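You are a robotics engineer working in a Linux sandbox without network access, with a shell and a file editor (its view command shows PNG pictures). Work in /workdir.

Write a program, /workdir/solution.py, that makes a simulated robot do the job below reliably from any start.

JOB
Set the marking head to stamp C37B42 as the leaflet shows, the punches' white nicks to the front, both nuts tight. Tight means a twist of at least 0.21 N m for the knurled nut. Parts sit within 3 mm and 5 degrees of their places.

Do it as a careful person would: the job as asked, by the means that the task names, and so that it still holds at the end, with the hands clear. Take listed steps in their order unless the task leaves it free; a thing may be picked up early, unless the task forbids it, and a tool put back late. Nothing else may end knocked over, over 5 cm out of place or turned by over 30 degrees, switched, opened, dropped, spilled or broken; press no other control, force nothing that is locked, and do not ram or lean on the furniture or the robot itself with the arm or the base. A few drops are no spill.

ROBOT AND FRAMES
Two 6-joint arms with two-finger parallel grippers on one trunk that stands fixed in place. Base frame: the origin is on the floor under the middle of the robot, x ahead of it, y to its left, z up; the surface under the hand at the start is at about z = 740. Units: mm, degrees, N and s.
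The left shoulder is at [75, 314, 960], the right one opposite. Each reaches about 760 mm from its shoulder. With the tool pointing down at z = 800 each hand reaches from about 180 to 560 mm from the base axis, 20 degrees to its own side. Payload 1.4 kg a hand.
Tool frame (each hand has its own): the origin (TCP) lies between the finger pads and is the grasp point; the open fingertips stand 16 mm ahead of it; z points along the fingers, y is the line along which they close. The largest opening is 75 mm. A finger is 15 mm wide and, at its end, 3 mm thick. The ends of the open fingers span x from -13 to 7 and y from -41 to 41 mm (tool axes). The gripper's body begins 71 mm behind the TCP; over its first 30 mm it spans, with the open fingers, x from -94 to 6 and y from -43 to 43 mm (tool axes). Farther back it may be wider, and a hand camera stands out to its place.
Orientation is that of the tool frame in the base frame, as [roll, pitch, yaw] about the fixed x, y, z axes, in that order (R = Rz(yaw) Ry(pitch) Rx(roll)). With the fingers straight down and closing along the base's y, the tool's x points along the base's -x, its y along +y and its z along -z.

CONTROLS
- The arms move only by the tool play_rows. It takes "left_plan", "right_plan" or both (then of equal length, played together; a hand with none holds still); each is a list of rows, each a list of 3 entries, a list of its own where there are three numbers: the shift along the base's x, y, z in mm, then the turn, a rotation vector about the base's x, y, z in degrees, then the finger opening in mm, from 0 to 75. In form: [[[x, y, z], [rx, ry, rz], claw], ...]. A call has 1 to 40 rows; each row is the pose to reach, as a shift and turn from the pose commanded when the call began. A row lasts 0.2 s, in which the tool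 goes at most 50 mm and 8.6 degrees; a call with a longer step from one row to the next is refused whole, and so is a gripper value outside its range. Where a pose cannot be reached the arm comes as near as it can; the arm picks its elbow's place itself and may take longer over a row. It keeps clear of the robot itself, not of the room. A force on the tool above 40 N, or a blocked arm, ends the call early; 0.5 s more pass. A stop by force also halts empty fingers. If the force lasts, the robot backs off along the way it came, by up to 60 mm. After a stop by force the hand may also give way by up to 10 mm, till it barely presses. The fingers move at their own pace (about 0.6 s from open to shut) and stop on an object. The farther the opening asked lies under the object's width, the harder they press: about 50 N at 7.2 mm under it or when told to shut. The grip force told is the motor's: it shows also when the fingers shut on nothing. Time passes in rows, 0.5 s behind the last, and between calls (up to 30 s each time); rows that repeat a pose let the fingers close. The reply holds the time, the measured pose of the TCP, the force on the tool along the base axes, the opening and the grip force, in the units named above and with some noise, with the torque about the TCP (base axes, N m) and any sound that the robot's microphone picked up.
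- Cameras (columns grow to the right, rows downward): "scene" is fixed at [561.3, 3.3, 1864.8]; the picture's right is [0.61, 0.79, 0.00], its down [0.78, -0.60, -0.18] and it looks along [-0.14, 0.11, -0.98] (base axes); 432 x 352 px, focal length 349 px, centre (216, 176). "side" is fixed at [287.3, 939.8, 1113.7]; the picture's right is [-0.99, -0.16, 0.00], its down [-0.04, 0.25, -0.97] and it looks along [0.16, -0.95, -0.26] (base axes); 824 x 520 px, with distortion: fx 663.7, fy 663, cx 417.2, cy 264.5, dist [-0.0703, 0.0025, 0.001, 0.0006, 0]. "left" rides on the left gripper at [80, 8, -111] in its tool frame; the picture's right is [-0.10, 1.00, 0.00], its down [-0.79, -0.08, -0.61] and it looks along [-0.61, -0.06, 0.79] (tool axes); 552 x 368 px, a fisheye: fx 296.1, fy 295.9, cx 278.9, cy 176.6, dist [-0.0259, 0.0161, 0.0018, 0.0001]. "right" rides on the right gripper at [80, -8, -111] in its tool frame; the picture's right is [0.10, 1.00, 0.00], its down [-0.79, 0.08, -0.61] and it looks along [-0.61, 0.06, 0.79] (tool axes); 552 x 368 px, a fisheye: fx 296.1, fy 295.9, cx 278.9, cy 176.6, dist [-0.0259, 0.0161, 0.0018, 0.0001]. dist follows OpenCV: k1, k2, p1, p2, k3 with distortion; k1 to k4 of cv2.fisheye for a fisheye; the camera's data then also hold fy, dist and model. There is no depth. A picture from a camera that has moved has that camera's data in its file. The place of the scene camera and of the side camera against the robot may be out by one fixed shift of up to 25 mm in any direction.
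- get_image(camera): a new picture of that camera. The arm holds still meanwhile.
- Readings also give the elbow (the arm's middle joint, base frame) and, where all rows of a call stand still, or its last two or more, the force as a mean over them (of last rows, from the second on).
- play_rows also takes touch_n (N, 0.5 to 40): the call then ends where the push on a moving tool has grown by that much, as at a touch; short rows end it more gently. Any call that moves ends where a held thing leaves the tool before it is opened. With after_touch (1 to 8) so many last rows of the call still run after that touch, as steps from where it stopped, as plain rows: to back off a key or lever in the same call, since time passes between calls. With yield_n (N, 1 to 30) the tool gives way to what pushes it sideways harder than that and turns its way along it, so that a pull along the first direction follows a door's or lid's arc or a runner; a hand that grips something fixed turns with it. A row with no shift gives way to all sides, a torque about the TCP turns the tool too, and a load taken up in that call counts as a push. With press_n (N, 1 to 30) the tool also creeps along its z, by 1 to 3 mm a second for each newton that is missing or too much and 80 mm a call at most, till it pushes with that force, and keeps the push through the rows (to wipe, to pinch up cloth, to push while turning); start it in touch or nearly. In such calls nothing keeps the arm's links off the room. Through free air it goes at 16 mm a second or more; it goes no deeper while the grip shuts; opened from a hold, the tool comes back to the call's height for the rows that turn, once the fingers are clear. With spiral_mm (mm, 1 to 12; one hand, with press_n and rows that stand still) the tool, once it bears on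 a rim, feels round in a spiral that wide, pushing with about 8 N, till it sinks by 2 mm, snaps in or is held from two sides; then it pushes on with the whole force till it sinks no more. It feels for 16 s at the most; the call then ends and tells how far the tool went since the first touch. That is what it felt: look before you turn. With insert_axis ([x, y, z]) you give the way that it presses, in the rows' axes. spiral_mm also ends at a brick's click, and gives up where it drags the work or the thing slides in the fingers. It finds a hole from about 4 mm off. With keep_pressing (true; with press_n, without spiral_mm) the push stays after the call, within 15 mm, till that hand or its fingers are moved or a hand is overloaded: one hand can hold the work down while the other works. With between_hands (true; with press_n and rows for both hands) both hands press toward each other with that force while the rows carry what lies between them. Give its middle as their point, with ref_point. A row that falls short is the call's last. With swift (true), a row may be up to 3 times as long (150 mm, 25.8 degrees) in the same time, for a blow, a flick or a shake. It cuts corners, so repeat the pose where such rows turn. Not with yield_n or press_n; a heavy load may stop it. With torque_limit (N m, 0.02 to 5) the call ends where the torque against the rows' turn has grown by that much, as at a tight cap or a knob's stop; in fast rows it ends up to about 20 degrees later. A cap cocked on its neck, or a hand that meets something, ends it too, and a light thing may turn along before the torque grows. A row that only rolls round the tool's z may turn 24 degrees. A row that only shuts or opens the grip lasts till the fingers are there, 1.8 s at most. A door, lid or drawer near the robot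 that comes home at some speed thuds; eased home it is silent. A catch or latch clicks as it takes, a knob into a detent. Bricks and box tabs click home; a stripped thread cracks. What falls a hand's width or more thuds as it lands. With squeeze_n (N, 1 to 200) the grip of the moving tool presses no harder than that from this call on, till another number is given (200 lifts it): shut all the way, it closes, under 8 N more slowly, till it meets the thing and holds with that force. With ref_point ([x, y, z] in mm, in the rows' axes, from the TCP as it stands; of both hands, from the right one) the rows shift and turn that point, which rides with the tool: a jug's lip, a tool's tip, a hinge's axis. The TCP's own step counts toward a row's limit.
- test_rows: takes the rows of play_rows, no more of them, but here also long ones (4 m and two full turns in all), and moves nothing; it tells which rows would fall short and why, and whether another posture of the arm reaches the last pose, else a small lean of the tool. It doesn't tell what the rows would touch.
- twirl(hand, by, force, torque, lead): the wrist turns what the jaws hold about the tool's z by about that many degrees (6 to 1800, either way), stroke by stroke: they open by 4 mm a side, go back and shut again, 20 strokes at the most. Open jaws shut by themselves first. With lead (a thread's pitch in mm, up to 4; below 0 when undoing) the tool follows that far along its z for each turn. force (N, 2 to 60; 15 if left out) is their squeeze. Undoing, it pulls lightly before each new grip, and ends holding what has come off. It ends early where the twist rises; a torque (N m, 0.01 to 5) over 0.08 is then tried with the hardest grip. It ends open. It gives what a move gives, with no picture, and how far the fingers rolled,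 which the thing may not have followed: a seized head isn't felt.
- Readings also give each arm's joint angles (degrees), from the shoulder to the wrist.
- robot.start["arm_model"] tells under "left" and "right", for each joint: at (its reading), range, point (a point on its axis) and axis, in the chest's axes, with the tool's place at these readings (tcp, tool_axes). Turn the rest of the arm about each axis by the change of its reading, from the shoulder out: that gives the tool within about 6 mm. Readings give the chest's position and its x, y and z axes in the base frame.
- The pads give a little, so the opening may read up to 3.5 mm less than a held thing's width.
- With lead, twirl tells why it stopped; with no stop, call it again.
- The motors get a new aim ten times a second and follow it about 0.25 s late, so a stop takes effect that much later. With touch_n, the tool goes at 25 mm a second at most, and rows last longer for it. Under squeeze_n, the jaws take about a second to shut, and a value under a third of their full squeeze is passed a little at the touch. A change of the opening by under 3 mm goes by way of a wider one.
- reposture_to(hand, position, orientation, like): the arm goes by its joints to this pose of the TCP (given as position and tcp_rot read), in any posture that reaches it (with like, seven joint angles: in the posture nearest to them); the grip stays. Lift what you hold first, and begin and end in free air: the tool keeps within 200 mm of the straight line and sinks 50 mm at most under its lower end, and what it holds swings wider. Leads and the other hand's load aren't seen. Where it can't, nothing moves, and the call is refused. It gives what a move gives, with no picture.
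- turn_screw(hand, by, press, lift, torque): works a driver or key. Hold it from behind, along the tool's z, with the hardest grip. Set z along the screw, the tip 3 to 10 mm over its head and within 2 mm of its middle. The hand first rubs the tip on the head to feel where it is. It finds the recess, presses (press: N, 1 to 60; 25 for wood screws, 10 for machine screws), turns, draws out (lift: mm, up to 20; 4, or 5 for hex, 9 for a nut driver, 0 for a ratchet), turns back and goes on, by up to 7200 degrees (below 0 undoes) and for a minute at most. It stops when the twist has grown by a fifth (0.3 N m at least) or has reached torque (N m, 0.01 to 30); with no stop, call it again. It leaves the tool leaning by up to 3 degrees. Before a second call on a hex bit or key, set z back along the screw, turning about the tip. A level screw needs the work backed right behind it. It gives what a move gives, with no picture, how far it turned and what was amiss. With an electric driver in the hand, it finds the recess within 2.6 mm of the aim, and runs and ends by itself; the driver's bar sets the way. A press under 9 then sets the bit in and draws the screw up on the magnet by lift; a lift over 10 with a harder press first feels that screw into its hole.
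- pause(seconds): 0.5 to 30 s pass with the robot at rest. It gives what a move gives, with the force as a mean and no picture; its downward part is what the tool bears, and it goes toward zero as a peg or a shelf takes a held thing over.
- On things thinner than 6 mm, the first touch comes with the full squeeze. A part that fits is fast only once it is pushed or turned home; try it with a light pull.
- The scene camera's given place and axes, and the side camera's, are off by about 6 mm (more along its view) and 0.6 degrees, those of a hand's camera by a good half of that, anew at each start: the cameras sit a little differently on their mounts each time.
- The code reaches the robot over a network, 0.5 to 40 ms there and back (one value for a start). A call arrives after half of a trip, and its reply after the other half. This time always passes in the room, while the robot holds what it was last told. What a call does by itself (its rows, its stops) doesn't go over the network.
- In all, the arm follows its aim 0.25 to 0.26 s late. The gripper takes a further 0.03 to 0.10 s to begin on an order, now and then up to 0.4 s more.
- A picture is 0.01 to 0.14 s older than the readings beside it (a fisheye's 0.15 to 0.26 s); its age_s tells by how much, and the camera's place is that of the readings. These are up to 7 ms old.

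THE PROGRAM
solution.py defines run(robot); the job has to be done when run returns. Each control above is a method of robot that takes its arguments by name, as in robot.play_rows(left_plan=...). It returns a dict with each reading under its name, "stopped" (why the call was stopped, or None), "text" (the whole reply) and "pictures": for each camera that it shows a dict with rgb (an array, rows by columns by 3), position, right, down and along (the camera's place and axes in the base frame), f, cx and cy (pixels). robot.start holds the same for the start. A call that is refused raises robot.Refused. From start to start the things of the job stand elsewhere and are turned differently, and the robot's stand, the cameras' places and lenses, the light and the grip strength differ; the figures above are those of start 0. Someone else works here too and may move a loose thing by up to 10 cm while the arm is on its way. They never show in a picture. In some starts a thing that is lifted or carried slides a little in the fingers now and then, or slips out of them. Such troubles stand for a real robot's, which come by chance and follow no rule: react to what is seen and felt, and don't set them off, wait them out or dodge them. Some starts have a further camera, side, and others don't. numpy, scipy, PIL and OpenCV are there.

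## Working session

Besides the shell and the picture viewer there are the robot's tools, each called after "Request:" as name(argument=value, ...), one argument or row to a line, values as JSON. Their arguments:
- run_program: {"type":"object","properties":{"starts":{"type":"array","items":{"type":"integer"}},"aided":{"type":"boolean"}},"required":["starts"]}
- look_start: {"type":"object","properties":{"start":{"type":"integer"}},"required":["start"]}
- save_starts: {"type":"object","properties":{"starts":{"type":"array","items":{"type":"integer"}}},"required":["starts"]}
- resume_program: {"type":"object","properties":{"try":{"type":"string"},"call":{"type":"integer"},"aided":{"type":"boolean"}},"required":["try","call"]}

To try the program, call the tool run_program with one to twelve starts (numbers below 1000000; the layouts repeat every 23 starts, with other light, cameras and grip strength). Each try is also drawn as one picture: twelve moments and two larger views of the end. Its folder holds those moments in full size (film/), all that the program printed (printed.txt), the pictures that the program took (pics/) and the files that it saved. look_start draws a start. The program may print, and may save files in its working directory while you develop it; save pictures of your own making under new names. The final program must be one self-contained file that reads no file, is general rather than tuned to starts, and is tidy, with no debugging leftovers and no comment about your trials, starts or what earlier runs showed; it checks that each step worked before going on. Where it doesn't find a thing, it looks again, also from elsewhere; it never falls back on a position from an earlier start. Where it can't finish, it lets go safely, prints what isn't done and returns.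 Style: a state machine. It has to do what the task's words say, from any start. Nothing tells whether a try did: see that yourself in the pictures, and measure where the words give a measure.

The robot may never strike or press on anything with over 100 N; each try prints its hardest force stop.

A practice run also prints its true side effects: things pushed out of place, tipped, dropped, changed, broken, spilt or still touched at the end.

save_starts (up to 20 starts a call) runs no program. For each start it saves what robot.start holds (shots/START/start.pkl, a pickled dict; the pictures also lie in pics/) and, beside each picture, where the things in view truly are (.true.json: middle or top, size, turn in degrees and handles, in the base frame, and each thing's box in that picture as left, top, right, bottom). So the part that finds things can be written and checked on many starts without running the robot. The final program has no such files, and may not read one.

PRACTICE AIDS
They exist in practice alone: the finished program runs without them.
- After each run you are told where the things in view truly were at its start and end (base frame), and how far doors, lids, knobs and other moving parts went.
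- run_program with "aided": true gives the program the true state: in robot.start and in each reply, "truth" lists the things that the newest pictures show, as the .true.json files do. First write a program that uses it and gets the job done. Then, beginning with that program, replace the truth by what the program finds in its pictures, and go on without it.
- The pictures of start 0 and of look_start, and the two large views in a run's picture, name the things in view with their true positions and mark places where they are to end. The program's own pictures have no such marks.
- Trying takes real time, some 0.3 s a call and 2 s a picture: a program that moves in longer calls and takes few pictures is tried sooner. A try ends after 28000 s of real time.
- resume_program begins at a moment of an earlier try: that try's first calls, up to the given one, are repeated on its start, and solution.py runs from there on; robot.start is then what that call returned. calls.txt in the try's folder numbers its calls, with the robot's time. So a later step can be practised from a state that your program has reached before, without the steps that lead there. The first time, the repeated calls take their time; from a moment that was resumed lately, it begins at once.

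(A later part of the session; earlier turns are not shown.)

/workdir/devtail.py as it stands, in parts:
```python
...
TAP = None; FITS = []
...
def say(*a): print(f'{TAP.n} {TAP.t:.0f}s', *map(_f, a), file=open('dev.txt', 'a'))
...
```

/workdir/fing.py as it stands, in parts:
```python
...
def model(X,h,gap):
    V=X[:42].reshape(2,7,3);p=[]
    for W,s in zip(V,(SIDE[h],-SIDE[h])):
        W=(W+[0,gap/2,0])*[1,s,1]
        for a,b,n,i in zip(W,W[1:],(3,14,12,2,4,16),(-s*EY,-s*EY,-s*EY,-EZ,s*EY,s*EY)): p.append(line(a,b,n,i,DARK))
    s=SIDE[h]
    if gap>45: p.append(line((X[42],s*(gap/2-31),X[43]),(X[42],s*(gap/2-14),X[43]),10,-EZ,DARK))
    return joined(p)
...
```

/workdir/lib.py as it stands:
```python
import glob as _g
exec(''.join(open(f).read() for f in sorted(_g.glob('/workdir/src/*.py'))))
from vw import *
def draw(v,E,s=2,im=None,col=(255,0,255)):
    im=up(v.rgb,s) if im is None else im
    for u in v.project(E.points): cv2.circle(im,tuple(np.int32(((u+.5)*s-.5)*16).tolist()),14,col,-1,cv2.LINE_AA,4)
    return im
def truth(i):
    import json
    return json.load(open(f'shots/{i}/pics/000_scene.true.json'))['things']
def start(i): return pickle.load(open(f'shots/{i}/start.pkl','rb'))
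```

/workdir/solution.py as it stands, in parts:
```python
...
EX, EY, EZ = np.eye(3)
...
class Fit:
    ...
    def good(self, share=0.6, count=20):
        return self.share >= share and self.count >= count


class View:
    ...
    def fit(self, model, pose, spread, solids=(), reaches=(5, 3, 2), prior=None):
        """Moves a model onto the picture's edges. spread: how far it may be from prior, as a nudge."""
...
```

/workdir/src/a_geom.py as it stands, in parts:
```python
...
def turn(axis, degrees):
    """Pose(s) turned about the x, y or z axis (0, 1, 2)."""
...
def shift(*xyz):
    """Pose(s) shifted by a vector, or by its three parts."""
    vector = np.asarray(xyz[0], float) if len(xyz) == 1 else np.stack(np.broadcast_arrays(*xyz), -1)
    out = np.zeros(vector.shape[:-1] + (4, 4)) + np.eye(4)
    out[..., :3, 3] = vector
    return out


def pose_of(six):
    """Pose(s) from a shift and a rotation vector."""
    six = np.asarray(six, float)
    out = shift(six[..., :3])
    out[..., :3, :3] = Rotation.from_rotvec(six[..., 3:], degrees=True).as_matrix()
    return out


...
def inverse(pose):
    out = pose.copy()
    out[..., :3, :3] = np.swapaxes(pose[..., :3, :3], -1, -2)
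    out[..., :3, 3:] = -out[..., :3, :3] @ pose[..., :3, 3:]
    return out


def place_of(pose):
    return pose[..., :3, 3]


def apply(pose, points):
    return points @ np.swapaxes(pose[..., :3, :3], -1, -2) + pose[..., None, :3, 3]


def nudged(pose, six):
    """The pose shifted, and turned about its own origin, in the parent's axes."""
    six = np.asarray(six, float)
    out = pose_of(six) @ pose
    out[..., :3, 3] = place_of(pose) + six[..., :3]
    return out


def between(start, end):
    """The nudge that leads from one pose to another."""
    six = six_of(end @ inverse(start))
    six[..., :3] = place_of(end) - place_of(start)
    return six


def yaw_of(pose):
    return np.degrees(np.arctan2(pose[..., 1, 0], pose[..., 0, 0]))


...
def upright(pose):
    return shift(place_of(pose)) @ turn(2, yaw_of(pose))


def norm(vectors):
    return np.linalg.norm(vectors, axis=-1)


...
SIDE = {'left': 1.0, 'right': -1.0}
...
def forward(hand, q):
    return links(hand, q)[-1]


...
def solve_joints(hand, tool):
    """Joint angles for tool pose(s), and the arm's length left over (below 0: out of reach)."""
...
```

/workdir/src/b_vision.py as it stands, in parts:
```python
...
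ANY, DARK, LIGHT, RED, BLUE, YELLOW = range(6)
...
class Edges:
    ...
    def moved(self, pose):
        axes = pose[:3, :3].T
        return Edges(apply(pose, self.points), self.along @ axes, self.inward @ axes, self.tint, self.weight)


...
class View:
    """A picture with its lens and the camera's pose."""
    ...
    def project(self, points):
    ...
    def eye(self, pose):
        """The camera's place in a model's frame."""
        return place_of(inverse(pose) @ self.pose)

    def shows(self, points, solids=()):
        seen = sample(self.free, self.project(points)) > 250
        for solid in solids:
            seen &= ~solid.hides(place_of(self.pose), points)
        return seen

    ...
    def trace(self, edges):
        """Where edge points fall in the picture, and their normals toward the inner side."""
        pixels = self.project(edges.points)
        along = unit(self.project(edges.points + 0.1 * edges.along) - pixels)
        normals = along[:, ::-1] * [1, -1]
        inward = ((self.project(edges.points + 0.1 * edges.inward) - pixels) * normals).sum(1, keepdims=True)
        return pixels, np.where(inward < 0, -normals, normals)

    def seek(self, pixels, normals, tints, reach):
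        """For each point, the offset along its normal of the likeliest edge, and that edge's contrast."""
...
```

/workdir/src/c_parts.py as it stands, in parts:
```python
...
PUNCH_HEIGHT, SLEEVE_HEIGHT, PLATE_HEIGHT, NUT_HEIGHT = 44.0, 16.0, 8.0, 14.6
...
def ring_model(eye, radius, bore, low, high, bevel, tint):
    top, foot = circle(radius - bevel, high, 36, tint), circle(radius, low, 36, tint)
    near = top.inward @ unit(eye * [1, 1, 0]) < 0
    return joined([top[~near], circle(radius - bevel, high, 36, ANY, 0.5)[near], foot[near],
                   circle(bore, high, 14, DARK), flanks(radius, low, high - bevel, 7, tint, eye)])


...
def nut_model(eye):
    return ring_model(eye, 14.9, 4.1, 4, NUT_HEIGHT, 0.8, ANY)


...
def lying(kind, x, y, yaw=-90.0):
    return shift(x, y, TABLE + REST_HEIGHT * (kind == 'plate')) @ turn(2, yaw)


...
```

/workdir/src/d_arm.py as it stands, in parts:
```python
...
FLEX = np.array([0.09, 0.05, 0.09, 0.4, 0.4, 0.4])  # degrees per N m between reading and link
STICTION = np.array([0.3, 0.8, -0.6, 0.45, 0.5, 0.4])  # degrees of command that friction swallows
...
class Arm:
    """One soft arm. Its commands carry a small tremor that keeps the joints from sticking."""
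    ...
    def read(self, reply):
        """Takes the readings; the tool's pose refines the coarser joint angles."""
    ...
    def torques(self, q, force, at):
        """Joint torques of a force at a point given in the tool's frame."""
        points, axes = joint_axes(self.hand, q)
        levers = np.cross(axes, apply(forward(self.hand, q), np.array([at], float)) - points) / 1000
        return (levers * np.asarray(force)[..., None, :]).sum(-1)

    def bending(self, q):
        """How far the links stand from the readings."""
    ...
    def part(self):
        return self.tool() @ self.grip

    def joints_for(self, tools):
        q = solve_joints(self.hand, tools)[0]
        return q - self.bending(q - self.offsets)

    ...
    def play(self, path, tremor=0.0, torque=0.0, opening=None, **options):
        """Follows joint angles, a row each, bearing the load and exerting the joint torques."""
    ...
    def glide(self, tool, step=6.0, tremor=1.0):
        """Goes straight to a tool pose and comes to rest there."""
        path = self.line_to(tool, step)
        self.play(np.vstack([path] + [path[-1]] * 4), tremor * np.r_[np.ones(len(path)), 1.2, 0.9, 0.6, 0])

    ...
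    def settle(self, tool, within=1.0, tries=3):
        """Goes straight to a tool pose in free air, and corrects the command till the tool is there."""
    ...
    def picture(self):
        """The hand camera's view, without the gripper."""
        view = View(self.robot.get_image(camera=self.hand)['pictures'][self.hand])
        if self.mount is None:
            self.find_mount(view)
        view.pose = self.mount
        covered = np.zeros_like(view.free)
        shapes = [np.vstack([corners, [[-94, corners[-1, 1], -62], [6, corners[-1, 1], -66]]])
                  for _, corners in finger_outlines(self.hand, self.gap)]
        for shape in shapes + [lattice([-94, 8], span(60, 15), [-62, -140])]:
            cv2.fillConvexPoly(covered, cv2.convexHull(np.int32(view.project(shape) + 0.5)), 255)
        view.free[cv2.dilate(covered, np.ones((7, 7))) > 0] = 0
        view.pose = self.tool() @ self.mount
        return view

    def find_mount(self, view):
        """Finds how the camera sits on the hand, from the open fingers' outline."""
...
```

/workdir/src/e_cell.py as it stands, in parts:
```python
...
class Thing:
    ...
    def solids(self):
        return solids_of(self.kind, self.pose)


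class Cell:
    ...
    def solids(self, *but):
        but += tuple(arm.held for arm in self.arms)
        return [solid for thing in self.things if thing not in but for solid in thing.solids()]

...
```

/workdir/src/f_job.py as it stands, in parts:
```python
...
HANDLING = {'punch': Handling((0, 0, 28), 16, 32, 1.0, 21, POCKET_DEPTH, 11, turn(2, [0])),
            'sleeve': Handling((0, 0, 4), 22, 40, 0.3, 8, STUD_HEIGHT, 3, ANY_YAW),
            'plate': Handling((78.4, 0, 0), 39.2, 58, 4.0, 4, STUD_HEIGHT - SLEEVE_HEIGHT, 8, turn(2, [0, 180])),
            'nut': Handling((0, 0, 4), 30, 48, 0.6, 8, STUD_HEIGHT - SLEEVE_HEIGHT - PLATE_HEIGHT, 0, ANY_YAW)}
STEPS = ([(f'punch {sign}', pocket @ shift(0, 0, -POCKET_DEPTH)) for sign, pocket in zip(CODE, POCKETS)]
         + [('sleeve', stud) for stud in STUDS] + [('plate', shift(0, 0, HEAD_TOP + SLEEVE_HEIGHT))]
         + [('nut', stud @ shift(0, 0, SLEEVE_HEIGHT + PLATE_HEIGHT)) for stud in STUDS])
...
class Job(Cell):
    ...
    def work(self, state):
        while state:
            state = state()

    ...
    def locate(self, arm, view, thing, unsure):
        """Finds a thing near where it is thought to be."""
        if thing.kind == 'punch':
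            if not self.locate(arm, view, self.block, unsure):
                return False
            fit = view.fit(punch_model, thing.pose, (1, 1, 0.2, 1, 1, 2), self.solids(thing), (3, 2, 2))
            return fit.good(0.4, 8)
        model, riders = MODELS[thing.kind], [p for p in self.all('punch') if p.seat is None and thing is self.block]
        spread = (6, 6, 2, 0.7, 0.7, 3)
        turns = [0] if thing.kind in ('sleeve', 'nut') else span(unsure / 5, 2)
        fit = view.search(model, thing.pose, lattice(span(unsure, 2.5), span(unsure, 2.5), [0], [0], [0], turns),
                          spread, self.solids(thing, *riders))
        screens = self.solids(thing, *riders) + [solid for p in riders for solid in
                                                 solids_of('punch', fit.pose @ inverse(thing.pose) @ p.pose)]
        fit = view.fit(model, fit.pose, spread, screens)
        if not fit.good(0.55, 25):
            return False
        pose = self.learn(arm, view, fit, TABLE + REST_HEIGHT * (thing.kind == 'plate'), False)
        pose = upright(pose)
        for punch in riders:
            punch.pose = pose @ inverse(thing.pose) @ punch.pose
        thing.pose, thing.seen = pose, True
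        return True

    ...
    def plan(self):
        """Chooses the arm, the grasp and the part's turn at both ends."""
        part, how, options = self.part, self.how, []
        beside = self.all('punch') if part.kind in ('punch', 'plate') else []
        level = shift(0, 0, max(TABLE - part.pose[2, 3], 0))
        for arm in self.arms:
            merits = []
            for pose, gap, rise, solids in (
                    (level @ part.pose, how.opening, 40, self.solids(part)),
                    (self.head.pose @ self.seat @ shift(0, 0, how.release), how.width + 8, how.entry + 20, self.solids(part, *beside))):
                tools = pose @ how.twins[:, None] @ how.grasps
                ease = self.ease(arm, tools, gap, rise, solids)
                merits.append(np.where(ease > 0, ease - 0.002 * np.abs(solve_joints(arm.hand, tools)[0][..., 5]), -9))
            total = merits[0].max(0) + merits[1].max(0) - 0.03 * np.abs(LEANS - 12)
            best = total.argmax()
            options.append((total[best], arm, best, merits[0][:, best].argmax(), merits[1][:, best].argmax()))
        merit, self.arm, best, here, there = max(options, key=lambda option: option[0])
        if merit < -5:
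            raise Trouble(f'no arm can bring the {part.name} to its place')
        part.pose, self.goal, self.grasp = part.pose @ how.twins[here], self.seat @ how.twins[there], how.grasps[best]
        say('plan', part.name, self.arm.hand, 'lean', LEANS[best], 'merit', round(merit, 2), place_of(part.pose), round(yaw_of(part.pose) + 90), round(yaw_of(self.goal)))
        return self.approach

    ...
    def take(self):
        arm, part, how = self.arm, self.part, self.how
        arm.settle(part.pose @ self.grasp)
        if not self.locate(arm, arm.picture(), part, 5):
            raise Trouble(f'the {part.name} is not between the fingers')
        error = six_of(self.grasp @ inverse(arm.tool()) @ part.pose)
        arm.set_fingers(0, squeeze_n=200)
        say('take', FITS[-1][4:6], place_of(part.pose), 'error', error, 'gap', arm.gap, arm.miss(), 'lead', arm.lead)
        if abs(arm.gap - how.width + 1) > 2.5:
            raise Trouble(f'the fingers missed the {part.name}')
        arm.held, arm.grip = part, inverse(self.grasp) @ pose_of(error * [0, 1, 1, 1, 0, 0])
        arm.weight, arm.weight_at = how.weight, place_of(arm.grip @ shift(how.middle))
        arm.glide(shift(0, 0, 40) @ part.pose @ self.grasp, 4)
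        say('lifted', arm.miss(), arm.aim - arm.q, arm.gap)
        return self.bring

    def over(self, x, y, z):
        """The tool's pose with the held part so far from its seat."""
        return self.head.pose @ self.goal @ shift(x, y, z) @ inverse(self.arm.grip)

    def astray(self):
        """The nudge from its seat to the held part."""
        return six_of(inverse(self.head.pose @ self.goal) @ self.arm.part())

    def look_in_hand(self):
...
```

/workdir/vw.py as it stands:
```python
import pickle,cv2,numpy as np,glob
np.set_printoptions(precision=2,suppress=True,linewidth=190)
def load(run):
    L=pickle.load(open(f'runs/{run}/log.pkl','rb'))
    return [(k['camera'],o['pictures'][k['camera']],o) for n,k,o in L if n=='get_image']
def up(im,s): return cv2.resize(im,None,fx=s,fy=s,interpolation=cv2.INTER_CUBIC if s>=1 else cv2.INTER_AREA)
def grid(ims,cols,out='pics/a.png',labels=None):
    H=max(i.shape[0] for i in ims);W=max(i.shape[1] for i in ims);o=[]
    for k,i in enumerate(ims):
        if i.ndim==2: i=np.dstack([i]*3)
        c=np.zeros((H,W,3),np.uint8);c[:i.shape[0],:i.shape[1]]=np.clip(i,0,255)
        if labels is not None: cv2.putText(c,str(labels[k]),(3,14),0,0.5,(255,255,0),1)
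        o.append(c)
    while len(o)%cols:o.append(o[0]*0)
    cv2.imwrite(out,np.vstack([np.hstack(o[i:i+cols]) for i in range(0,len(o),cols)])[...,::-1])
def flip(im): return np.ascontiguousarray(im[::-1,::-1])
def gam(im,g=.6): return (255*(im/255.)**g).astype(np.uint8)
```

View /workdir/pics/a.png

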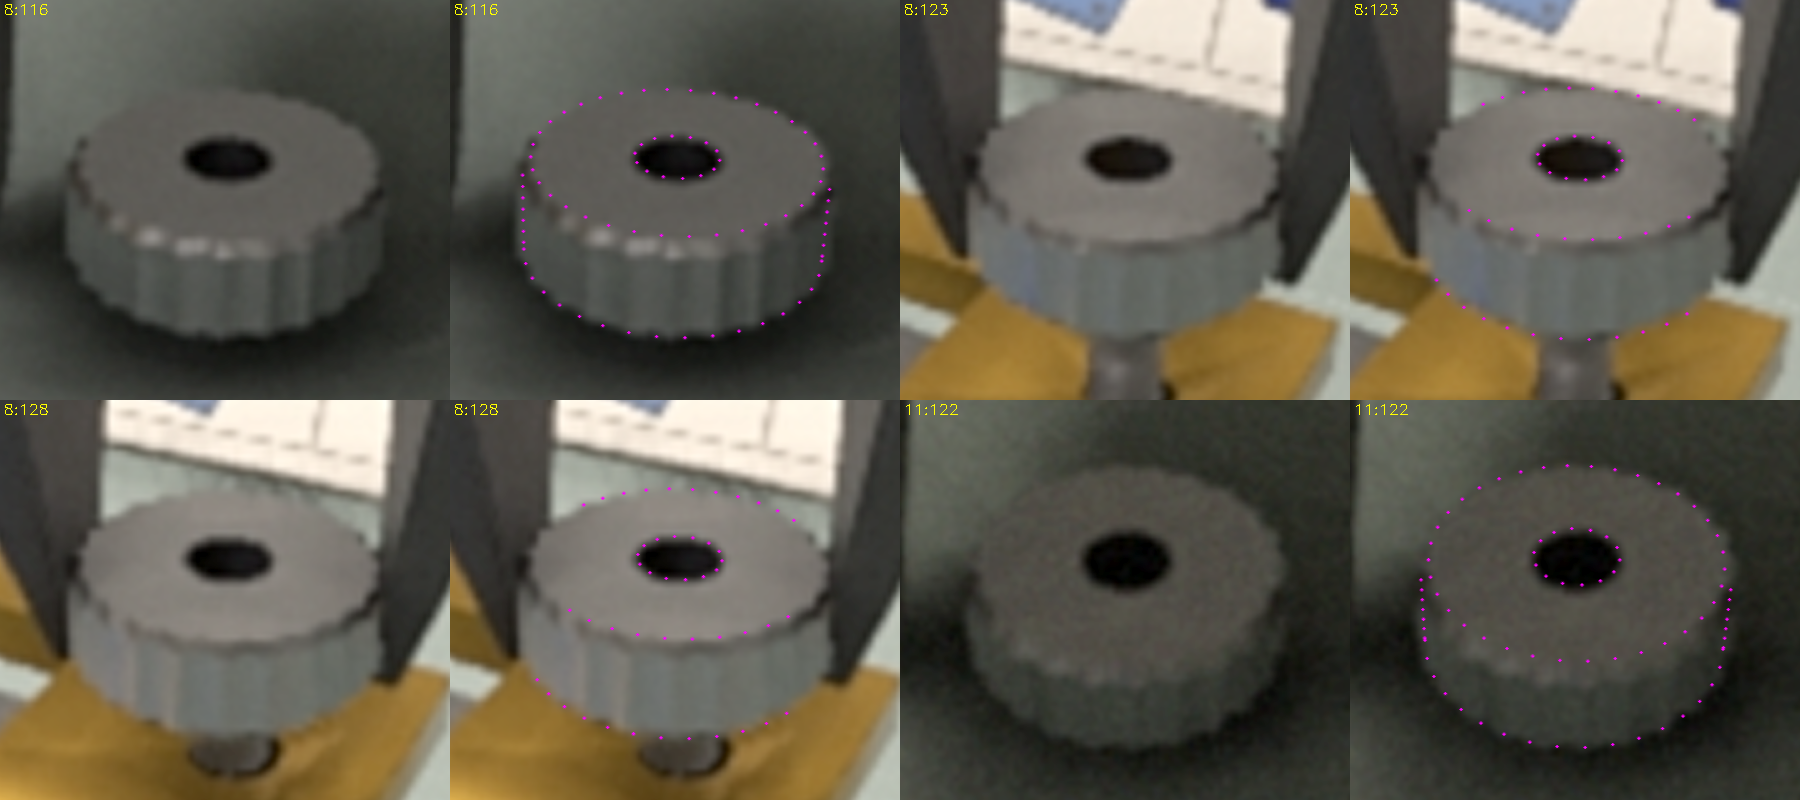

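```bash
cd /workdir && cat > off.py <<'E'
from lib import *
class R0:
    def __init__(s,st): s.start=st
def frames(run):
    "list of (n, hand, view(with pose as used), arm-reading reply, fits)"
    L,F=pickle.load(open(f'runs/{run}/log.pkl','rb')); last=None; out=[]
    for n,name,k,o in L:
        if 'left_position' in o: last=o
        if name=='get_image' and k['camera'] in SIDE and last is not None:
            h=k['camera']; p=dict(o['pictures'][h]); p['rgb']=cv2.imread(f'runs/{run}/v/{n}.png')[...,::-1]
            out.append((n,h,p,last,[f for f in F if f[0]==n],o.get('truth')))
    return out
def mounts(run):
    L,F=pickle.load(open(f'runs/{run}/log.pkl','rb')); i=int(run.split('start')[1]); st=start(i) if i<40 else None; out={}
    for n,name,k,o in L[:2]:
        h=k['camera']; a=Arm(R0(st),h); p=dict(o['pictures'][h]); p['rgb']=cv2.imread(f'runs/{run}/v/{n}.png')[...,::-1]
        a.find_mount(View(p)); out[h]=a.mount
    return out
E
cat > cal1.py <<'E'
from off import *
for run,hy in (('009_start1',0),('009_start8',0),('009_start11',0)):
    M=mounts(run); S=[]
    for n,h,p,o,fs,t in frames(run):
        a=Arm(R0(o),h); v=View(p)
        for nm in('head_model','block_model','plate_model'):
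            f=[f for f in fs if f[1]==nm]
            if f and f[-1][4]>.7 and nm!='plate_model': S.append((n,h,nm,a.q,(a.bending(a.q))/FLEX,inverse(f[-1][2])@f[-1][3],v.pose,a.reading,p.get('age_s')))
    for h in SIDE:
        s=[x for x in S if x[1]==h]
        if len(s)<6: continue
        q=np.array([x[3] for x in s]);T=np.array([x[4] for x in s]);seen=np.array([x[5] for x in s]);ish=np.array([x[2]=='head_model' for x in s])
        b0=upright(forward(h,q[~ish][0])@M[h]@seen[~ish][0]) if (~ish).any() else np.eye(4)
        def res(x,full=False):
            P=forward(h,q+x[:6]+T*(FLEX*(1+x[15:21])))@M[h]@pose_of(x[6:12])@seen
            ref=np.where(ish[:,None,None],lying('head',505,hy),shift(b0[0,3]+x[12],b0[1,3]+x[13],740)@turn(2,yaw_of(b0)+x[14]))
            r=between(ref,P)
            return r if full else np.r_[(r/[.5,.5,.5,.15,.15,.15]).ravel(),x[:6]/3,x[6:12]/[1,1,1,.3,.3,.3],x[12:15]/50,x[15:]/1]
        x=least_squares(res,np.zeros(21)).x; r=res(x,True)
        print(run,h,'off',x[:6],'mount',x[6:12],'flex',x[15:],'rms',np.sqrt((r**2).mean(0)))
        if run=='009_start1':
            m0=inverse(s[0][7])@s[0][6]
            for a,b in zip(s,r): print(a[0],a[2][:4],b,'drift',between(a[7]@m0,a[6])[:3],a[8])
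E
python cal1.py
```

```text
009_start1 left off [-0.55 -0.45 -0.26  1.4  -0.08  1.18] mount [-1.91  1.56 -1.84 -0.74 -0.07  0.41] flex [-0.    1.52 -2.17 -0.67 -0.27  0.  ] rms [0.7  0.71 1.17 0.3  0.13 0.09]
18 head [ 1.12  0.04 -0.21 -0.08 -0.25  0.1 ] drift [ 0. -0. -0.] 0.243
21 head [-0.46 -1.44 -0.46 -0.98 -0.18 -0.14] drift [-0.54  0.14 -0.17] 0.242
24 bloc [-0.84 -0.65 -1.46  0.02  0.28  0.04] drift [0.1  0.08 0.14] 0.236
27 bloc [ 1.34 -0.46  0.6   0.38 -0.1   0.02] drift [ 0.16 -0.43 -0.  ] 0.226
31 bloc [1.01 0.07 0.07 0.41 0.08 0.19] drift [-0.2  -0.25 -0.15] 0.224
36 head [ 0.11  0.53  0.42 -0.26  0.04 -0.12] drift [-0.3  -0.13 -0.21] 0.225
40 head [-0.81  0.63 -0.27 -0.05  0.18  0.06] drift [ 0.11 -0.14 -0.05] 0.241
48 head [ 0.71 -1.46  2.86 -0.29  0.05  0.04] drift [-0.09 -0.11 -0.33] 0.237
51 bloc [-0.02  0.57 -0.59  0.3   0.17 -0.03] drift [ 0.23  0.04 -0.19] 0.23
54 bloc [-0.57 -1.04 -1.2   0.33  0.08 -0.12] drift [ 0.1  -0.3  -0.12] 0.235
59 head [-0.66  0.49  2.43  0.01 -0.02  0.04] drift [ 0.06 -0.02  0.12] 0.239
63 head [-0.56 -0.09  0.59 -0.16  0.07 -0.02] drift [-0.08 -0.04  0.05] 0.222
71 head [-1.12 -0.13 -0.39 -0.07  0.11 -0.07] drift [-0.16 -0.02 -0.3 ] 0.241
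74 bloc [ 0.21  0.74  0.21  0.19  0.06 -0.1 ] drift [0.17 0.31 0.  ] 0.218
79 bloc [ 0.26  0.63 -0.14  0.15 -0.09 -0.16] drift [ 0.16 -0.13 -0.25] 0.24
84 head [ 0.52  1.24  0.26 -0.17  0.09  0.2 ] drift [-0.42  0.09 -0.13] 0.225
88 head [-0.26  0.2  -0.23 -0.11  0.05  0.02] drift [-0.03  0.11  0.  ] 0.22
96 head [ 0.1   0.03  0.58 -0.2  -0.02  0.  ] drift [-0.03  0.02 -0.03] 0.249
100 bloc [ 0.02 -0.3  -0.64  0.25  0.15  0.08] drift [-0.    0.06 -0.08] 0.247
105 bloc [-0.36  0.2  -0.77  0.25  0.12  0.08] drift [ 0.2   0.06 -0.13] 0.246
110 head [-1.1   0.76 -2.28 -0.24  0.03 -0.03] drift [-0.32 -0.08 -0.3 ] 0.22
114 head [ 0.14  0.83  0.19 -0.2   0.05  0.08] drift [-0.2  -0.02 -0.08] 0.228
122 head [ 0.91 -0.98  2.07 -0.41 -0.14  0.02] drift [-0.01  0.32  0.06] 0.236
125 bloc [ 0.01 -0.36 -0.24  0.14  0.13  0.01] drift [ 0.44 -0.13  0.05] 0.235
129 bloc [-1.05  0.59 -1.98  0.14  0.25 -0.02] drift [ 0.31 -0.07 -0.03] 0.243
009_start8 left off [-1.46  1.59 -3.73  3.03 -1.01  3.08] mount [-0.87 -0.13 -1.37  0.25 -0.55 -0.26] flex [ 0.    0.02  0.07 -0.51  0.21 -0.  ] rms [0.28 0.7  0.67 0.1  0.19 0.13]
009_start8 right off [ 0.28 -5.57  5.42 -4.48 -0.86 -0.48] mount [ 2.3  -2.47 -0.08  0.29 -0.22 -0.73] flex [-0.    2.56 -1.31 -2.87  0.33  0.01] rms [0.99 0.66 0.72 0.21 0.19 0.18]
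009_start11 right off [ 0.11  4.41 -5.78  4.43  2.9  -1.98] mount [ 0.28  3.56 -3.09  0.07  0.17  0.04] flex [ 0.   -2.04  1.34  0.34 -2.14  0.02] rms [1.08 1.15 0.92 0.25 0.43 0.13]
```

```bash
cd /workdir && cat > t.py <<'E'
from off import *
for run in ('009_start1','009_start8','009_start11','009_start5'):
    L,F=pickle.load(open(f'runs/{run}/log.pkl','rb')); C={}; D={'left':[],'right':[]}
    for n,name,k,o in L:
        if name=='reposture_to':
            T=shift(k['position']);T[:3,:3]=Rotation.from_euler('xyz',k['orientation'],degrees=True).as_matrix();C[k['hand']]=T
        if name=='play_rows':
            h='left' if 'left_plan' in k else 'right'
            if h not in C: continue
            P=nudged(C[h],np.array([r[0]+r[1] for r in k[h+'_plan']]));C[h]=P[-1]
            Q=solve_joints(h,P)[0]; a=Arm(R0(o),h)
            if len(Q)>=7 and abs(abs(Q[-2,1]-Q[-1,1])-.4)<.01 and abs(abs(Q[-3,1]-Q[-1,1])-.64)<.01:
                D[h].append(np.r_[n,len(Q),(Q[-1]-a.q)/STICTION,place_of(a.reading)-place_of(P[-1])])
    for h in D:
        d=np.array(D[h])
        if len(d)>5: print(run,h,len(d),'mean',d[:,2:].mean(0),'sd',d[:,2:].std(0))
    if run=='009_start1': print(np.array(D['left'])[:32])
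E
python t.py
```

```text
009_start1 left 53 mean [-0.01 -0.41  0.13 -0.13  0.22  0.06 -1.09  0.34 -3.52] sd [0.25 0.33 0.62 0.87 0.25 0.28 1.58 1.11 3.12]
[[ 17.     7.    -0.05  -0.27   0.23   0.68   0.16  -0.33   0.18  -0.65  -2.44]
 [ 20.     7.    -0.24  -0.09   0.2    0.22  -0.04  -0.01  -0.46  -0.38  -1.1 ]
 [ 23.     7.    -0.23   0.41   0.92   1.14   0.03   0.1    0.3   -0.62   0.27]
 [ 26.     7.    -0.12  -0.2    0.45   0.03  -0.09  -0.12  -1.9    0.01  -2.74]
 [ 28.     8.     0.2   -0.04  -0.36  -0.16   0.22  -0.14   0.94   0.02   0.69]
 [ 29.     7.     0.19  -0.24   0.07   0.12   0.24   0.55  -0.55   0.4   -1.77]
 [ 30.     9.     0.09  -0.36  -0.42  -0.96   0.18  -0.31  -0.92   0.06  -1.64]
 [ 35.     7.     0.23  -0.62   0.49  -0.17   0.55   0.24  -1.7    1.42  -6.41]
 [ 37.     9.     0.01  -0.65  -0.24  -1.03   0.46  -0.14  -2.11   0.93  -4.68]
 [ 38.     7.     0.35  -0.84   1.23   0.38   0.63   0.46  -2.39   2.4  -10.23]
 [ 39.     7.    -0.09  -0.32  -0.52  -1.14   0.37   0.22  -1.56   0.39  -1.36]
 [ 41.     7.    -0.21  -0.41   0.59  -0.87   0.53   0.35  -3.46   1.3   -5.34]
 [ 42.     7.    -0.38  -0.85  -1.14  -2.44   0.39   0.15  -3.49   0.84  -3.91]
 [ 43.     7.     0.37  -0.35   1.59   0.71   0.24  -0.21  -1.55   2.19  -7.44]
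 [ 50.     7.     0.06  -0.29   0.12  -0.16   0.09  -0.03  -1.17   0.07  -2.6 ]
 [ 52.     9.     0.58  -0.08  -0.5   -0.6    0.08   0.19   0.5    1.53   0.77]
 [ 53.     9.     0.15   0.12   0.11  -0.01   0.07  -0.16  -0.05   0.28   0.44]
 [ 58.     7.     0.1   -0.41   1.09  -0.53   0.47   0.4   -3.29   2.35  -7.05]
 [ 60.     9.    -0.36  -0.54   1.71  -0.25   0.19   0.02  -4.99   2.43  -9.68]
 [ 61.     7.    -0.52  -0.91   0.22  -0.64   0.49  -0.25  -3.55  -0.04  -7.86]
 [ 62.     7.     0.02  -0.86   1.46  -0.13   0.44   0.16  -4.25   2.76 -11.24]
 [ 64.     7.    -0.32  -0.74   0.52  -0.79   0.    -0.36  -3.32   1.44  -7.54]
 [ 65.     7.     0.05  -0.57   0.34  -0.62   0.52   0.38  -2.44   1.33  -5.74]
 [ 66.     7.    -0.16  -0.79   0.77   0.02   0.32  -0.09  -2.89   1.11  -8.44]
 [ 73.     7.    -0.46  -0.24   0.15   0.11  -0.11  -0.    -0.65  -1.09  -1.88]
 [ 75.     8.    -0.27  -0.05  -0.3   -0.58  -0.34   0.28  -0.06  -0.1    0.27]
 [ 76.     9.     0.09   0.07  -0.4   -0.29   0.15   0.4    1.14   0.26   1.51]
 [ 77.     7.    -0.05  -0.4   -0.49  -0.35   0.34   0.23   0.33  -0.5   -1.18]
 [ 78.     7.    -0.14  -0.4   -0.46  -0.97   0.     0.18  -0.93  -0.36  -1.62]
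 [ 83.     7.     0.29  -0.73   0.13  -1.     0.67   0.45  -2.46   1.79  -6.19]
 [ 85.     9.    -0.32   0.2    0.26  -0.22   0.56  -0.05  -1.68  -0.98   0.41]
 [ 86.     7.     0.14  -0.36   0.1    0.45   0.67  -0.16  -0.26  -0.57  -2.9 ]]
009_start8 left 23 mean [-0.03 -0.25 -0.1  -0.21  0.04  0.13 -0.49  0.19 -1.58] sd [0.17 0.26 0.57 0.64 0.2  0.18 0.47 0.6  1.78]
009_start8 right 29 mean [-0.04 -0.75  0.63 -1.71 -0.59  0.7  -5.06 -3.6  -7.79] sd [ 0.23  0.95  1.03  2.62  0.93  0.94  6.72  5.52 10.  ]
009_start11 left 15 mean [-0.03  0.1   0.61  0.35  0.1   0.07 -0.74  0.07 -0.95] sd [0.17 0.4  0.93 0.9  0.15 0.3  0.74 0.48 2.08]
009_start11 right 38 mean [-0.14 -0.48  0.77 -0.72 -0.58  0.55 -3.47 -2.34 -6.15] sd [0.23 0.88 0.99 1.84 1.24 0.72 4.53 4.45 8.76]
009_start5 left 7 mean [-0.03 -0.    0.45  0.17  0.29  0.18 -0.95 -0.07 -1.43] sd [0.12 0.16 0.55 0.66 0.19 0.17 0.52 0.39 0.6 ]
009_start5 right 19 mean [-0.04 -0.14  0.75 -0.17  0.22  0.03 -2.31 -0.65 -3.52] sd [0.21 0.49 1.07 1.18 0.2  0.26 2.31 1.01 3.89]
```

```bash
cd /workdir && python - <<'E'
import json
for t in json.load(open('shots/1/pics/000_scene.true.json'))['things']:
    if t['name'] in('knurled nut','buffer sleeve','stripper plate','letter c punch'): print(t)
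E
cat > shape.py <<'E'
from off import *
def collect(runs,name,minshare=.55):
    out=[]
    for run in runs:
        for n,h,p,o,fs,t in frames(run):
            f=[f for f in fs if f[1]==name]
            if not f or f[-1][4]<minshare: continue
            class RR:
                start=o
                def get_image(s,camera): return {'pictures':{camera:p}}
                def pause(s,**k): return o
            a=Arm(RR(),h); a.mount=MT[run][h]; v=a.picture(); v.pose=f[-1][2]
            out.append([run,n,v,f[-1][3],a.gap])
    return out
MT={}
def shapefit(items,model,x0,sx,rot=.5,iters=4,solids=lambda it:()):
    x=np.array(x0,float)
    for it in range(iters):
        obs=[]
        for I in items:
            v,P=I[2],I[3];E=model(v.eye(P),x);W=E.moved(P);vis=v.shows(W.points,solids(I));px,nm=v.trace(W);off,c=v.seek(px,nm,E.tint,3 if it<2 else 2)
            obs.append((px+off[:,None]*nm,nm,np.sqrt(vis*E.weight*np.minimum(c/5,1)),v.eye(P)))
        def res(y,k=None):
            r=[((I[2].project(apply(nudged(I[3],d),model(o[3],y[:len(x)]).points))-o[0])*o[1]).sum(1)*o[2] for I,o,d in zip(items,obs,y[len(x):].reshape(-1,6))]
            if k: return r
            return np.concatenate(r+[(y[:len(x)]-x0)/sx*.3,(y[len(x):].reshape(-1,6)/[30,30,30,rot,rot,rot]).ravel()])
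        y=least_squares(res,np.r_[x,np.zeros(6*len(items))],loss='cauchy',f_scale=.3,max_nfev=12).x
        r=res(y,1);x=y[:len(x)]
        for I,d in zip(items,y[len(x):].reshape(-1,6)): I[3]=nudged(I[3],d)
        print(x,'rms',np.median(np.abs(np.concatenate(r))[np.concatenate(r)!=0])*1.48)
    return x,r
E
cat > t.py <<'E'
from shape import *
runs=['009_start8','009_start11']
for r in runs: MT[r]=mounts(r)
for name,mod,x0,sx in (('nut_model',lambda e,x:ring_model(e,15,x[0],x[1],14.6,x[2],ANY),[4.1,4,.8],[1,2,1]),('sleeve_model',lambda e,x:ring_model(e,11,x[0],x[1],16,x[2],RED),[4.4,0,0],[1,2,1])):
    I=[i for i in collect(runs,name) if not(name=='nut_model' and i[1]>128)];P0=[i[3] for i in I]
    x,r=shapefit(I,mod,x0,sx,rot=.15)
    for i,p in zip(I,P0): print(i[0],i[1],i[4],place_of(i[3]),between(p,i[3])[:5],norm(i[2].eye(i[3])).round(1))
E
python t.py
```

```text
{'name': 'letter c punch', 'centre': [556.0, 246.0, 770.0], 'size': [16.0, 20.0, 44.0], 'yaw': -76.0, 'tilt': 0, 'foot_top_z': [748.0, 792.0], 'box': [154, 162, 162, 173]}
{'name': 'stripper plate', 'centre': [587.0, -274.0, 758.0], 'size': [196.0, 48.0, 8.0], 'yaw': -89.0, 'tilt': 0, 'foot_top_z': [754.0, 762.0], 'box': [309, 146, 381, 165]}
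{'name': 'buffer sleeve', 'centre': [400.0, -330.0, 748.0], 'size': [22.0, 22.0, 16.0], 'yaw': -73.0, 'tilt': 0, 'foot_top_z': [740.0, 756.0], 'box': [366, 218, 376, 227]}
{'name': 'buffer sleeve', 'centre': [490.0, -121.0, 748.0], 'size': [22.0, 22.0, 16.0], 'yaw': 62.0, 'tilt': 0, 'foot_top_z': [740.0, 756.0], 'box': [287, 186, 297, 196]}
{'name': 'knurled nut', 'centre': [423.0, -269.0, 747.0], 'size': [30.0, 30.0, 15.0], 'yaw': 51.0, 'tilt': 0, 'foot_top_z': [740.0, 755.0], 'box': [342, 208, 354, 220]}
{'name': 'knurled nut', 'centre': [496.0, -240.0, 747.0], 'size': [30.0, 30.0, 15.0], 'yaw': -66.0, 'tilt': 0, 'foot_top_z': [740.0, 755.0], 'box': [329, 182, 340, 193]}
[4.34 5.17 0.9 ] rms 0.30422916920374843
[4.32 5.33 0.97] rms 0.3049018330083706
[4.3  5.44 1.04] rms 0.27097112000030266
[4.29 5.47 1.07] rms 0.26997106747701316
009_start8 108 46.7 [ 628.89 -351.91  741.3 ] [-1.72 -0.2   2.06  0.01 -0.01] 234.1
009_start8 112 47.9 [ 625.84 -352.48  743.65] [-4.14  0.77  3.44  0.01  0.02] 168.8
009_start8 116 47.9 [ 625.   -352.26  744.83] [-3.32  0.27  1.71 -0.02  0.  ] 146.7
009_start8 121 28.1 [511.21 -68.39 867.8 ] [-2.4  -1.09  1.46 -0.02  0.01] 147.6
009_start8 123 28.1 [507.43 -68.15 852.99] [-2.84 -1.27  1.61 -0.03  0.01] 147.3
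009_start8 128 28.1 [509.96 -67.06 844.28] [-3.01 -1.43  1.72 -0.02  0.02] 147.7
009_start11 116 47.7 [ 449.79 -290.93  743.  ] [-0.97 -0.07  2.75 -0.   -0.  ] 189.0
009_start11 119 47.7 [ 451.08 -291.37  744.83] [-1.47 -0.22  1.59  0.01 -0.  ] 175.7
009_start11 122 47.7 [ 450.72 -290.42  744.34] [-2.65 -0.31  2.07 -0.02  0.  ] 147.5
009_start11 127 28.8 [493.67 -91.47 872.44] [-2.15 -1.32  1.97 -0.01 -0.01] 148.2
[ 4.47 -0.39 -0.07] rms 0.17076916466547798
[ 4.47 -0.41 -0.08] rms 0.1638780991598188
[ 4.48 -0.41 -0.08] rms 0.16482055206044002
[ 4.48 -0.41 -0.08] rms 0.16326804265108943
009_start8 23 74.9 [587.63 110.36 735.18] [ 1.05  0.01 -1.18  0.01 -0.  ] 198.0
009_start8 26 39.9 [585.66 106.06 737.33] [ 0.38 -1.18 -0.8   0.    0.  ] 175.7
009_start8 30 39.9 [585.59 107.06 739.11] [ 0.46 -1.43 -0.61  0.   -0.01] 153.6
009_start8 35 20.5 [511.86 -75.28 861.53] [ 0.91 -0.83 -0.46  0.01 -0.  ] 152.8
009_start8 39 20.5 [509.16 -71.64 846.54] [ 1.11 -0.99 -0.61 -0.   -0.  ] 152.8
009_start8 45 29.6 [510.02 -73.32 807.  ] [ 0.99 -0.85 -0.83  0.01 -0.  ] 171.0
009_start8 48 29.6 [404.05   3.13 740.26] [ 0.37 -0.03 -0.97 -0.    0.01] 197.2
009_start8 51 39.5 [405.79   1.95 740.06] [ 0.64 -0.58 -0.98 -0.01 -0.01] 184.4
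009_start8 56 39.5 [404.31   1.61 741.63] [ 0.67 -0.61 -0.76 -0.01 -0.01] 154.0
009_start8 61 19.4 [506.06  92.55 866.38] [ 0.94 -0.57 -0.91 -0.01 -0.01] 154.0
009_start8 64 19.4 [504.39  92.47 845.73] [ 1.03 -0.61 -1.01 -0.01 -0.01] 153.9
009_start8 71 29.6 [504.83  91.3  807.46] [ 0.92 -0.58 -1.23 -0.   -0.  ] 177.2
009_start11 27 75.0 [643.93 -74.38 733.05] [ 1.57  0.05 -1.29 -0.02  0.  ] 224.3
009_start11 30 39.9 [641.63 -72.09 734.36] [ 0.78  0.77 -0.63 -0.01  0.  ] 168.1
009_start11 36 39.9 [641.08 -71.73 736.97] [ 0.48  0.48 -0.22 -0.    0.01] 147.6
009_start11 41 19.9 [508.29 -83.74 867.45] [ 2.03  1.29 -0.84 -0.01 -0.02] 149.8
009_start11 45 19.9 [498.95 -88.23 848.25] [ 1.7   1.07 -0.68 -0.01 -0.01] 149.5
009_start11 48 19.9 [505.4  -85.4  844.68] [ 1.72  1.1  -0.65 -0.   -0.01] 149.7
009_start11 55 29.8 [500.42 -86.99 812.69] [ 1.42  0.91 -0.88 -0.    0.  ] 166.9
009_start11 60 75.0 [562.44 190.59 744.39] [ 0.58 -0.05 -0.98  0.   -0.  ] 195.2
009_start11 63 39.9 [562.48 190.16 744.83] [ 0.68 -0.19 -0.87 -0.01  0.  ] 175.6
009_start11 67 39.9 [562.33 190.12 746.38] [ 0.81 -0.2  -0.76  0.01  0.01] 149.9
009_start11 72 19.5 [502.32  76.58 869.82] [ 1.   -0.72 -1.17  0.   -0.  ] 150.5
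009_start11 75 19.5 [501.69  75.37 849.68] [ 0.91 -0.65 -1.04  0.01 -0.  ] 150.4
009_start11 83 29.4 [501.67  75.63 811.08] [ 0.5  -0.36 -0.71 -0.    0.  ] 171.9
```

```bash
cd /workdir && python - <<'E'
import re
def sub(f,a,b):
    s=open(f).read(); assert a in s,(f,a); open(f,'w').write(s.replace(a,b))
sub('src/d_arm.py','''        """The hand camera's view, without the gripper."""
''','''        """The hand camera's view, without the gripper. Pictures come late, so the arm rests first."""
        self.read(self.robot.pause(seconds=0.5))
''')
sub('src/c_parts.py',"ring_model(eye, 14.9, 4.1, 4, NUT_HEIGHT, 0.8, ANY)","ring_model(eye, 14.9, 4.3, 5.5, NUT_HEIGHT, 1.0, ANY)")
sub('src/f_job.py',"arm.glide(shift(0, 0, 40) @ part.pose @ self.grasp, 4)","arm.glide(shift(0, 0, 50) @ part.pose @ self.grasp, 4)")
sub('src/f_job.py',"how.opening, 40, self.solids(part)","how.opening, 50, self.solids(part)")
sub('src/f_job.py',"return fit.good(0.4, 8)","return fit.good(0.4, 0) or fit.count < 20")
sub('src/f_job.py',"spread = (6, 6, 2, 0.7, 0.7, 3)","spread = (6, 6, 4, 0.7, 0.7, 3)")
sub('off.py',"for n,name,k,o in L[:2]:","for n,name,k,o in [l for l in L if l[1]=='get_image'][:2]:")
E
cat >> devtail.py <<'E'
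def start_no():
    import re
    return int(re.findall(r'start(\d+)', os.getcwd())[-1])
def tr(word): return [(t['centre'], t['yaw'], t['tilt']) for t in (TAP.truth or []) if word in t['name']]
class _P(pickle.Pickler):
    def persistent_id(s, o):
        if isinstance(o, Tap): return 'TAP'
        if isinstance(o, type) and globals().get(o.__name__) is o and o.__module__ == __name__: return o.__name__
class _U(pickle.Unpickler):
    def persistent_load(s, k): return globals()[k]
def keep(job, name):
    os.makedirs('st', exist_ok=True); _P(open(f'st/{TAP.n:04d}_{name}.pkl', 'wb')).dump(job)
def restore(path):
    job = _U(open('/workdir/runs/' + path, 'rb')).load(); TAP.n = int(os.path.basename(path)[:4])
    if getattr(job, 'part', None): job.how = HANDLING[job.part.kind]
    return job, getattr(job, os.path.basename(path)[5:-4])
def watch(*names):
    for name in names:
        def wrap(f, name=name):
            def g(self): keep(self, name); return f(self)
            g.__name__ = name
            return g
        setattr(Job, name, wrap(getattr(Job, name)))
E
cat > exp2.py <<'E'
def screw(self):
    a = self.arm
    def true():
        return min(tr('nut'), key=lambda t: -t[0][2])
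    self.look_in_hand(); say(true())
    G0 = a.grip
    for x, y in [(0, 0), (0, 1), (0, 2), (0, 3), (0, 4), (0, -1), (0, -2), (0, -3), (0, -4), (2, 0), (-2, 0)]:
        a.settle(self.over(x, y, 11), 0.7); r0 = self.astray()[:3]
        q = a.joints_for(self.over(x, y, 8)); T = a.torques(q, -2.0 * EZ, place_of(a.grip))
        a.play([q] * 14, np.r_[np.full(10, 1.2), 1, .8, .5, 0], np.minimum(np.arange(1, 15) / 8, 1)[:, None] * T)
        a.picture()
        say('press', x, y, r0, self.astray(), true())
    return None
Job.screw = screw
watch('find', 'bring', 'insert', 'screw')
def dev(robot):
    j = Job(robot)
    j.steps = {1: STEPS[:6], 2: STEPS[:6], 5: STEPS[:6]}.get(start_no(), STEPS[6:10])
    j.work(j.survey)
E
cat src/*.py devtail.py exp2.py > solution.py; python -c "import solution"
```

```text
(no output)
```

Request:
run_program(
  starts=[1,5,8],
  aided=true,
)

```text
start 1: the program ran to its end; ended at 374 s after 214 calls; force stops 0; side effects: none; picture: runs/010_start1/film.png
truly, at the start (base frame, mm): letter c punch middle [556.0, 246.0, 770.0], turned -76.0 degrees; figure three punch middle [596.0, 298.0, 770.0], turned -76.0 degrees; figure seven punch middle [526.0, 363.0, 770.0], turned -76.0 degrees; letter b punch middle [546.0, 285.0, 770.0], turned -76.0 degrees; figure four punch middle [606.0, 259.0, 770.0], turned -76.0 degrees; figure two punch middle [587.0, 337.0, 770.0], turned -76.0 degrees; stripper plate middle [587.0, -274.0, 758.0], turned -89.0 degrees; buffer sleeve middle [400.0, -330.0, 748.0], turned -73.0 degrees; buffer sleeve middle [490.0, -121.0, 748.0], turned 62.0 degrees; knurled nut middle [423.0, -269.0, 747.0], turned 51.0 degrees; knurled nut middle [496.0, -240.0, 747.0], turned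 -66.0 degrees; figure eight punch middle [536.0, 324.0, 770.0], turned -76.0 degrees; figure one punch middle [577.0, 375.0, 770.0], turned -76.0 degrees; plate rest middle [587.0, -274.0, 747.0], turned -89.0 degrees; type block middle [571.0, 292.0, 750.0], turned -76.0 degrees
truly, at the end (base frame, mm): letter c punch middle [505.0, -49.0, 808.0], turned -90.0 degrees; figure three punch middle [505.0, -29.0, 808.0], turned -90.0 degrees; figure seven punch middle [505.0, -10.0, 808.0], turned -90.0 degrees; letter b punch middle [505.0, 10.0, 808.0], turned -90.0 degrees; figure four punch middle [505.0, 30.0, 808.0], turned -90.0 degrees; figure two punch middle [505.0, 49.0, 808.0], turned -90.0 degrees; stripper plate middle [587.0, -274.0, 758.0], turned -89.0 degrees; buffer sleeve middle [400.0, -330.0, 748.0], turned -73.0 degrees; buffer sleeve middle [490.0, -121.0, 748.0], turned 62.0 degrees; knurled nut middle [423.0, -269.0, 747.0], turned 51.0 degrees; knurled nut middle [496.0, -240.0, 747.0], turned -66.0 degrees; figure eight punch middle [536.0, 324.0, 770.0], turned -76.0 degrees; figure one punch middle [577.0, 375.0, 770.0], turned -76.0 degrees

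start 5: the program ran to its end; ended at 375 s after 208 calls; force stops 0; side effects: none; picture: runs/010_start5/film.png
truly, at the start (base frame, mm): letter c punch middle [488.0, 144.0, 770.0], turned -83.0 degrees; figure three punch middle [535.0, 190.0, 770.0], turned -83.0 degrees; figure seven punch middle [474.0, 263.0, 770.0], turned -83.0 degrees; letter b punch middle [484.0, 184.0, 770.0], turned -83.0 degrees; figure four punch middle [540.0, 150.0, 770.0], turned -83.0 degrees; figure two punch middle [531.0, 229.0, 770.0], turned -83.0 degrees; stripper plate middle [645.0, -310.0, 758.0], turned -98.0 degrees; buffer sleeve middle [586.0, 40.0, 748.0], turned 56.0 degrees; buffer sleeve middle [621.0, -137.0, 748.0], turned 110.0 degrees; knurled nut middle [508.0, -367.0, 747.0], turned -99.0 degrees; knurled nut middle [388.0, -409.0, 747.0], turned -103.0 degrees; figure eight punch middle [479.0, 223.0, 770.0], turned -83.0 degrees; figure one punch middle [526.0, 269.0, 770.0], turned -83.0 degrees; letter h punch middle [493.0, 104.0, 770.0], turned -83.0 degrees; type block middle [509.0, 187.0, 750.0], turned -83.0 degrees
truly, at the end (base frame, mm): letter c punch middle [505.0, -149.0, 808.0], turned -90.0 degrees; figure three punch middle [505.0, -129.0, 808.0], turned -90.0 degrees; figure seven punch middle [505.0, -110.0, 808.0], turned -90.0 degrees; letter b punch middle [505.0, -90.0, 808.0], turned -90.0 degrees; figure four punch middle [505.0, -70.0, 808.0], turned -90.0 degrees; figure two punch middle [505.0, -51.0, 808.0], turned -90.0 degrees; stripper plate middle [645.0, -310.0, 758.0], turned -98.0 degrees; buffer sleeve middle [586.0, 40.0, 748.0], turned 56.0 degrees; buffer sleeve middle [621.0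, -137.0, 748.0], turned 110.0 degrees; knurled nut middle [508.0, -367.0, 747.0], turned -99.0 degrees; knurled nut middle [388.0, -409.0, 747.0], turned -103.0 degrees; figure eight punch middle [479.0, 223.0, 770.0], turned -83.0 degrees; figure one punch middle [526.0, 269.0, 770.0], turned -83.0 degrees

start 8: the program ran to its end; ended at 191 s after 109 calls; force stops 0; side effects: none; picture: runs/010_start8/film.png
truly, at the start (base frame, mm): letter c punch middle [423.0, 207.0, 770.0], turned -94.0 degrees; figure three punch middle [478.0, 243.0, 770.0], turned -94.0 degrees; figure seven punch middle [431.0, 326.0, 770.0], turned -94.0 degrees; letter b punch middle [426.0, 247.0, 770.0], turned -94.0 degrees; figure four punch middle [475.0, 203.0, 770.0], turned -94.0 degrees; figure two punch middle [480.0, 283.0, 770.0], turned -94.0 degrees; stripper plate middle [606.0, -214.0, 758.0], turned -71.0 degrees; buffer sleeve middle [402.0, -4.0, 748.0], turned 25.0 degrees; buffer sleeve middle [585.0, 99.0, 748.0], turned -108.0 degrees; knurled nut middle [362.0, -271.0, 747.0], turned 167.0 degrees; knurled nut middle [606.0, -371.0, 747.0], turned -67.0 degrees; figure eight punch middle [428.0, 287.0, 770.0], turned -94.0 degrees; figure one punch middle [483.0, 323.0, 770.0], turned -94.0 degrees; type block middle [452.0, 245.0, 750.0], turned -94.0 degrees; letter h punch middle [421.0, 167.0, 770.0], turned -94.0 degrees; figure five punch middle [473.0, 163.0, 770.0], turned -94.0 degrees
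truly, at the end (base frame, mm): letter c punch middle [423.0, 207.0, 770.0], turned -94.0 degrees; figure three punch middle [478.0, 243.0, 770.0], turned -94.0 degrees; figure seven punch middle [431.0, 326.0, 770.0], turned -94.0 degrees; letter b punch middle [426.0, 247.0, 770.0], turned -94.0 degrees; figure four punch middle [475.0, 203.0, 770.0], turned -94.0 degrees; figure two punch middle [480.0, 283.0, 770.0], turned -94.0 degrees; stripper plate middle [604.0, -212.0, 758.0], turned -71.0 degrees; buffer sleeve middle [505.0, 82.0, 814.0], turned 38.0 degrees; buffer sleeve middle [505.0, -82.0, 814.0], turned -76.0 degrees; knurled nut middle [362.0, -271.0, 747.0], turned 167.0 degrees; knurled nut middle [606.0, -371.0, 747.0], turned -67.0 degrees; plate rest middle [606.0, -214.0, 747.0], turned -71.0 degrees; leaflet middle [819.0, 3.0, 873.0], turned -87.0 degrees; figure eight punch middle [428.0, 287.0, 770.0], turned -94.0 degrees; figure one punch middle [483.0, 323.0, 770.0], turned -94.0 degrees; type block middle [452.0, 245.0, 750.0], turned -94.0 degrees
CRASH
```

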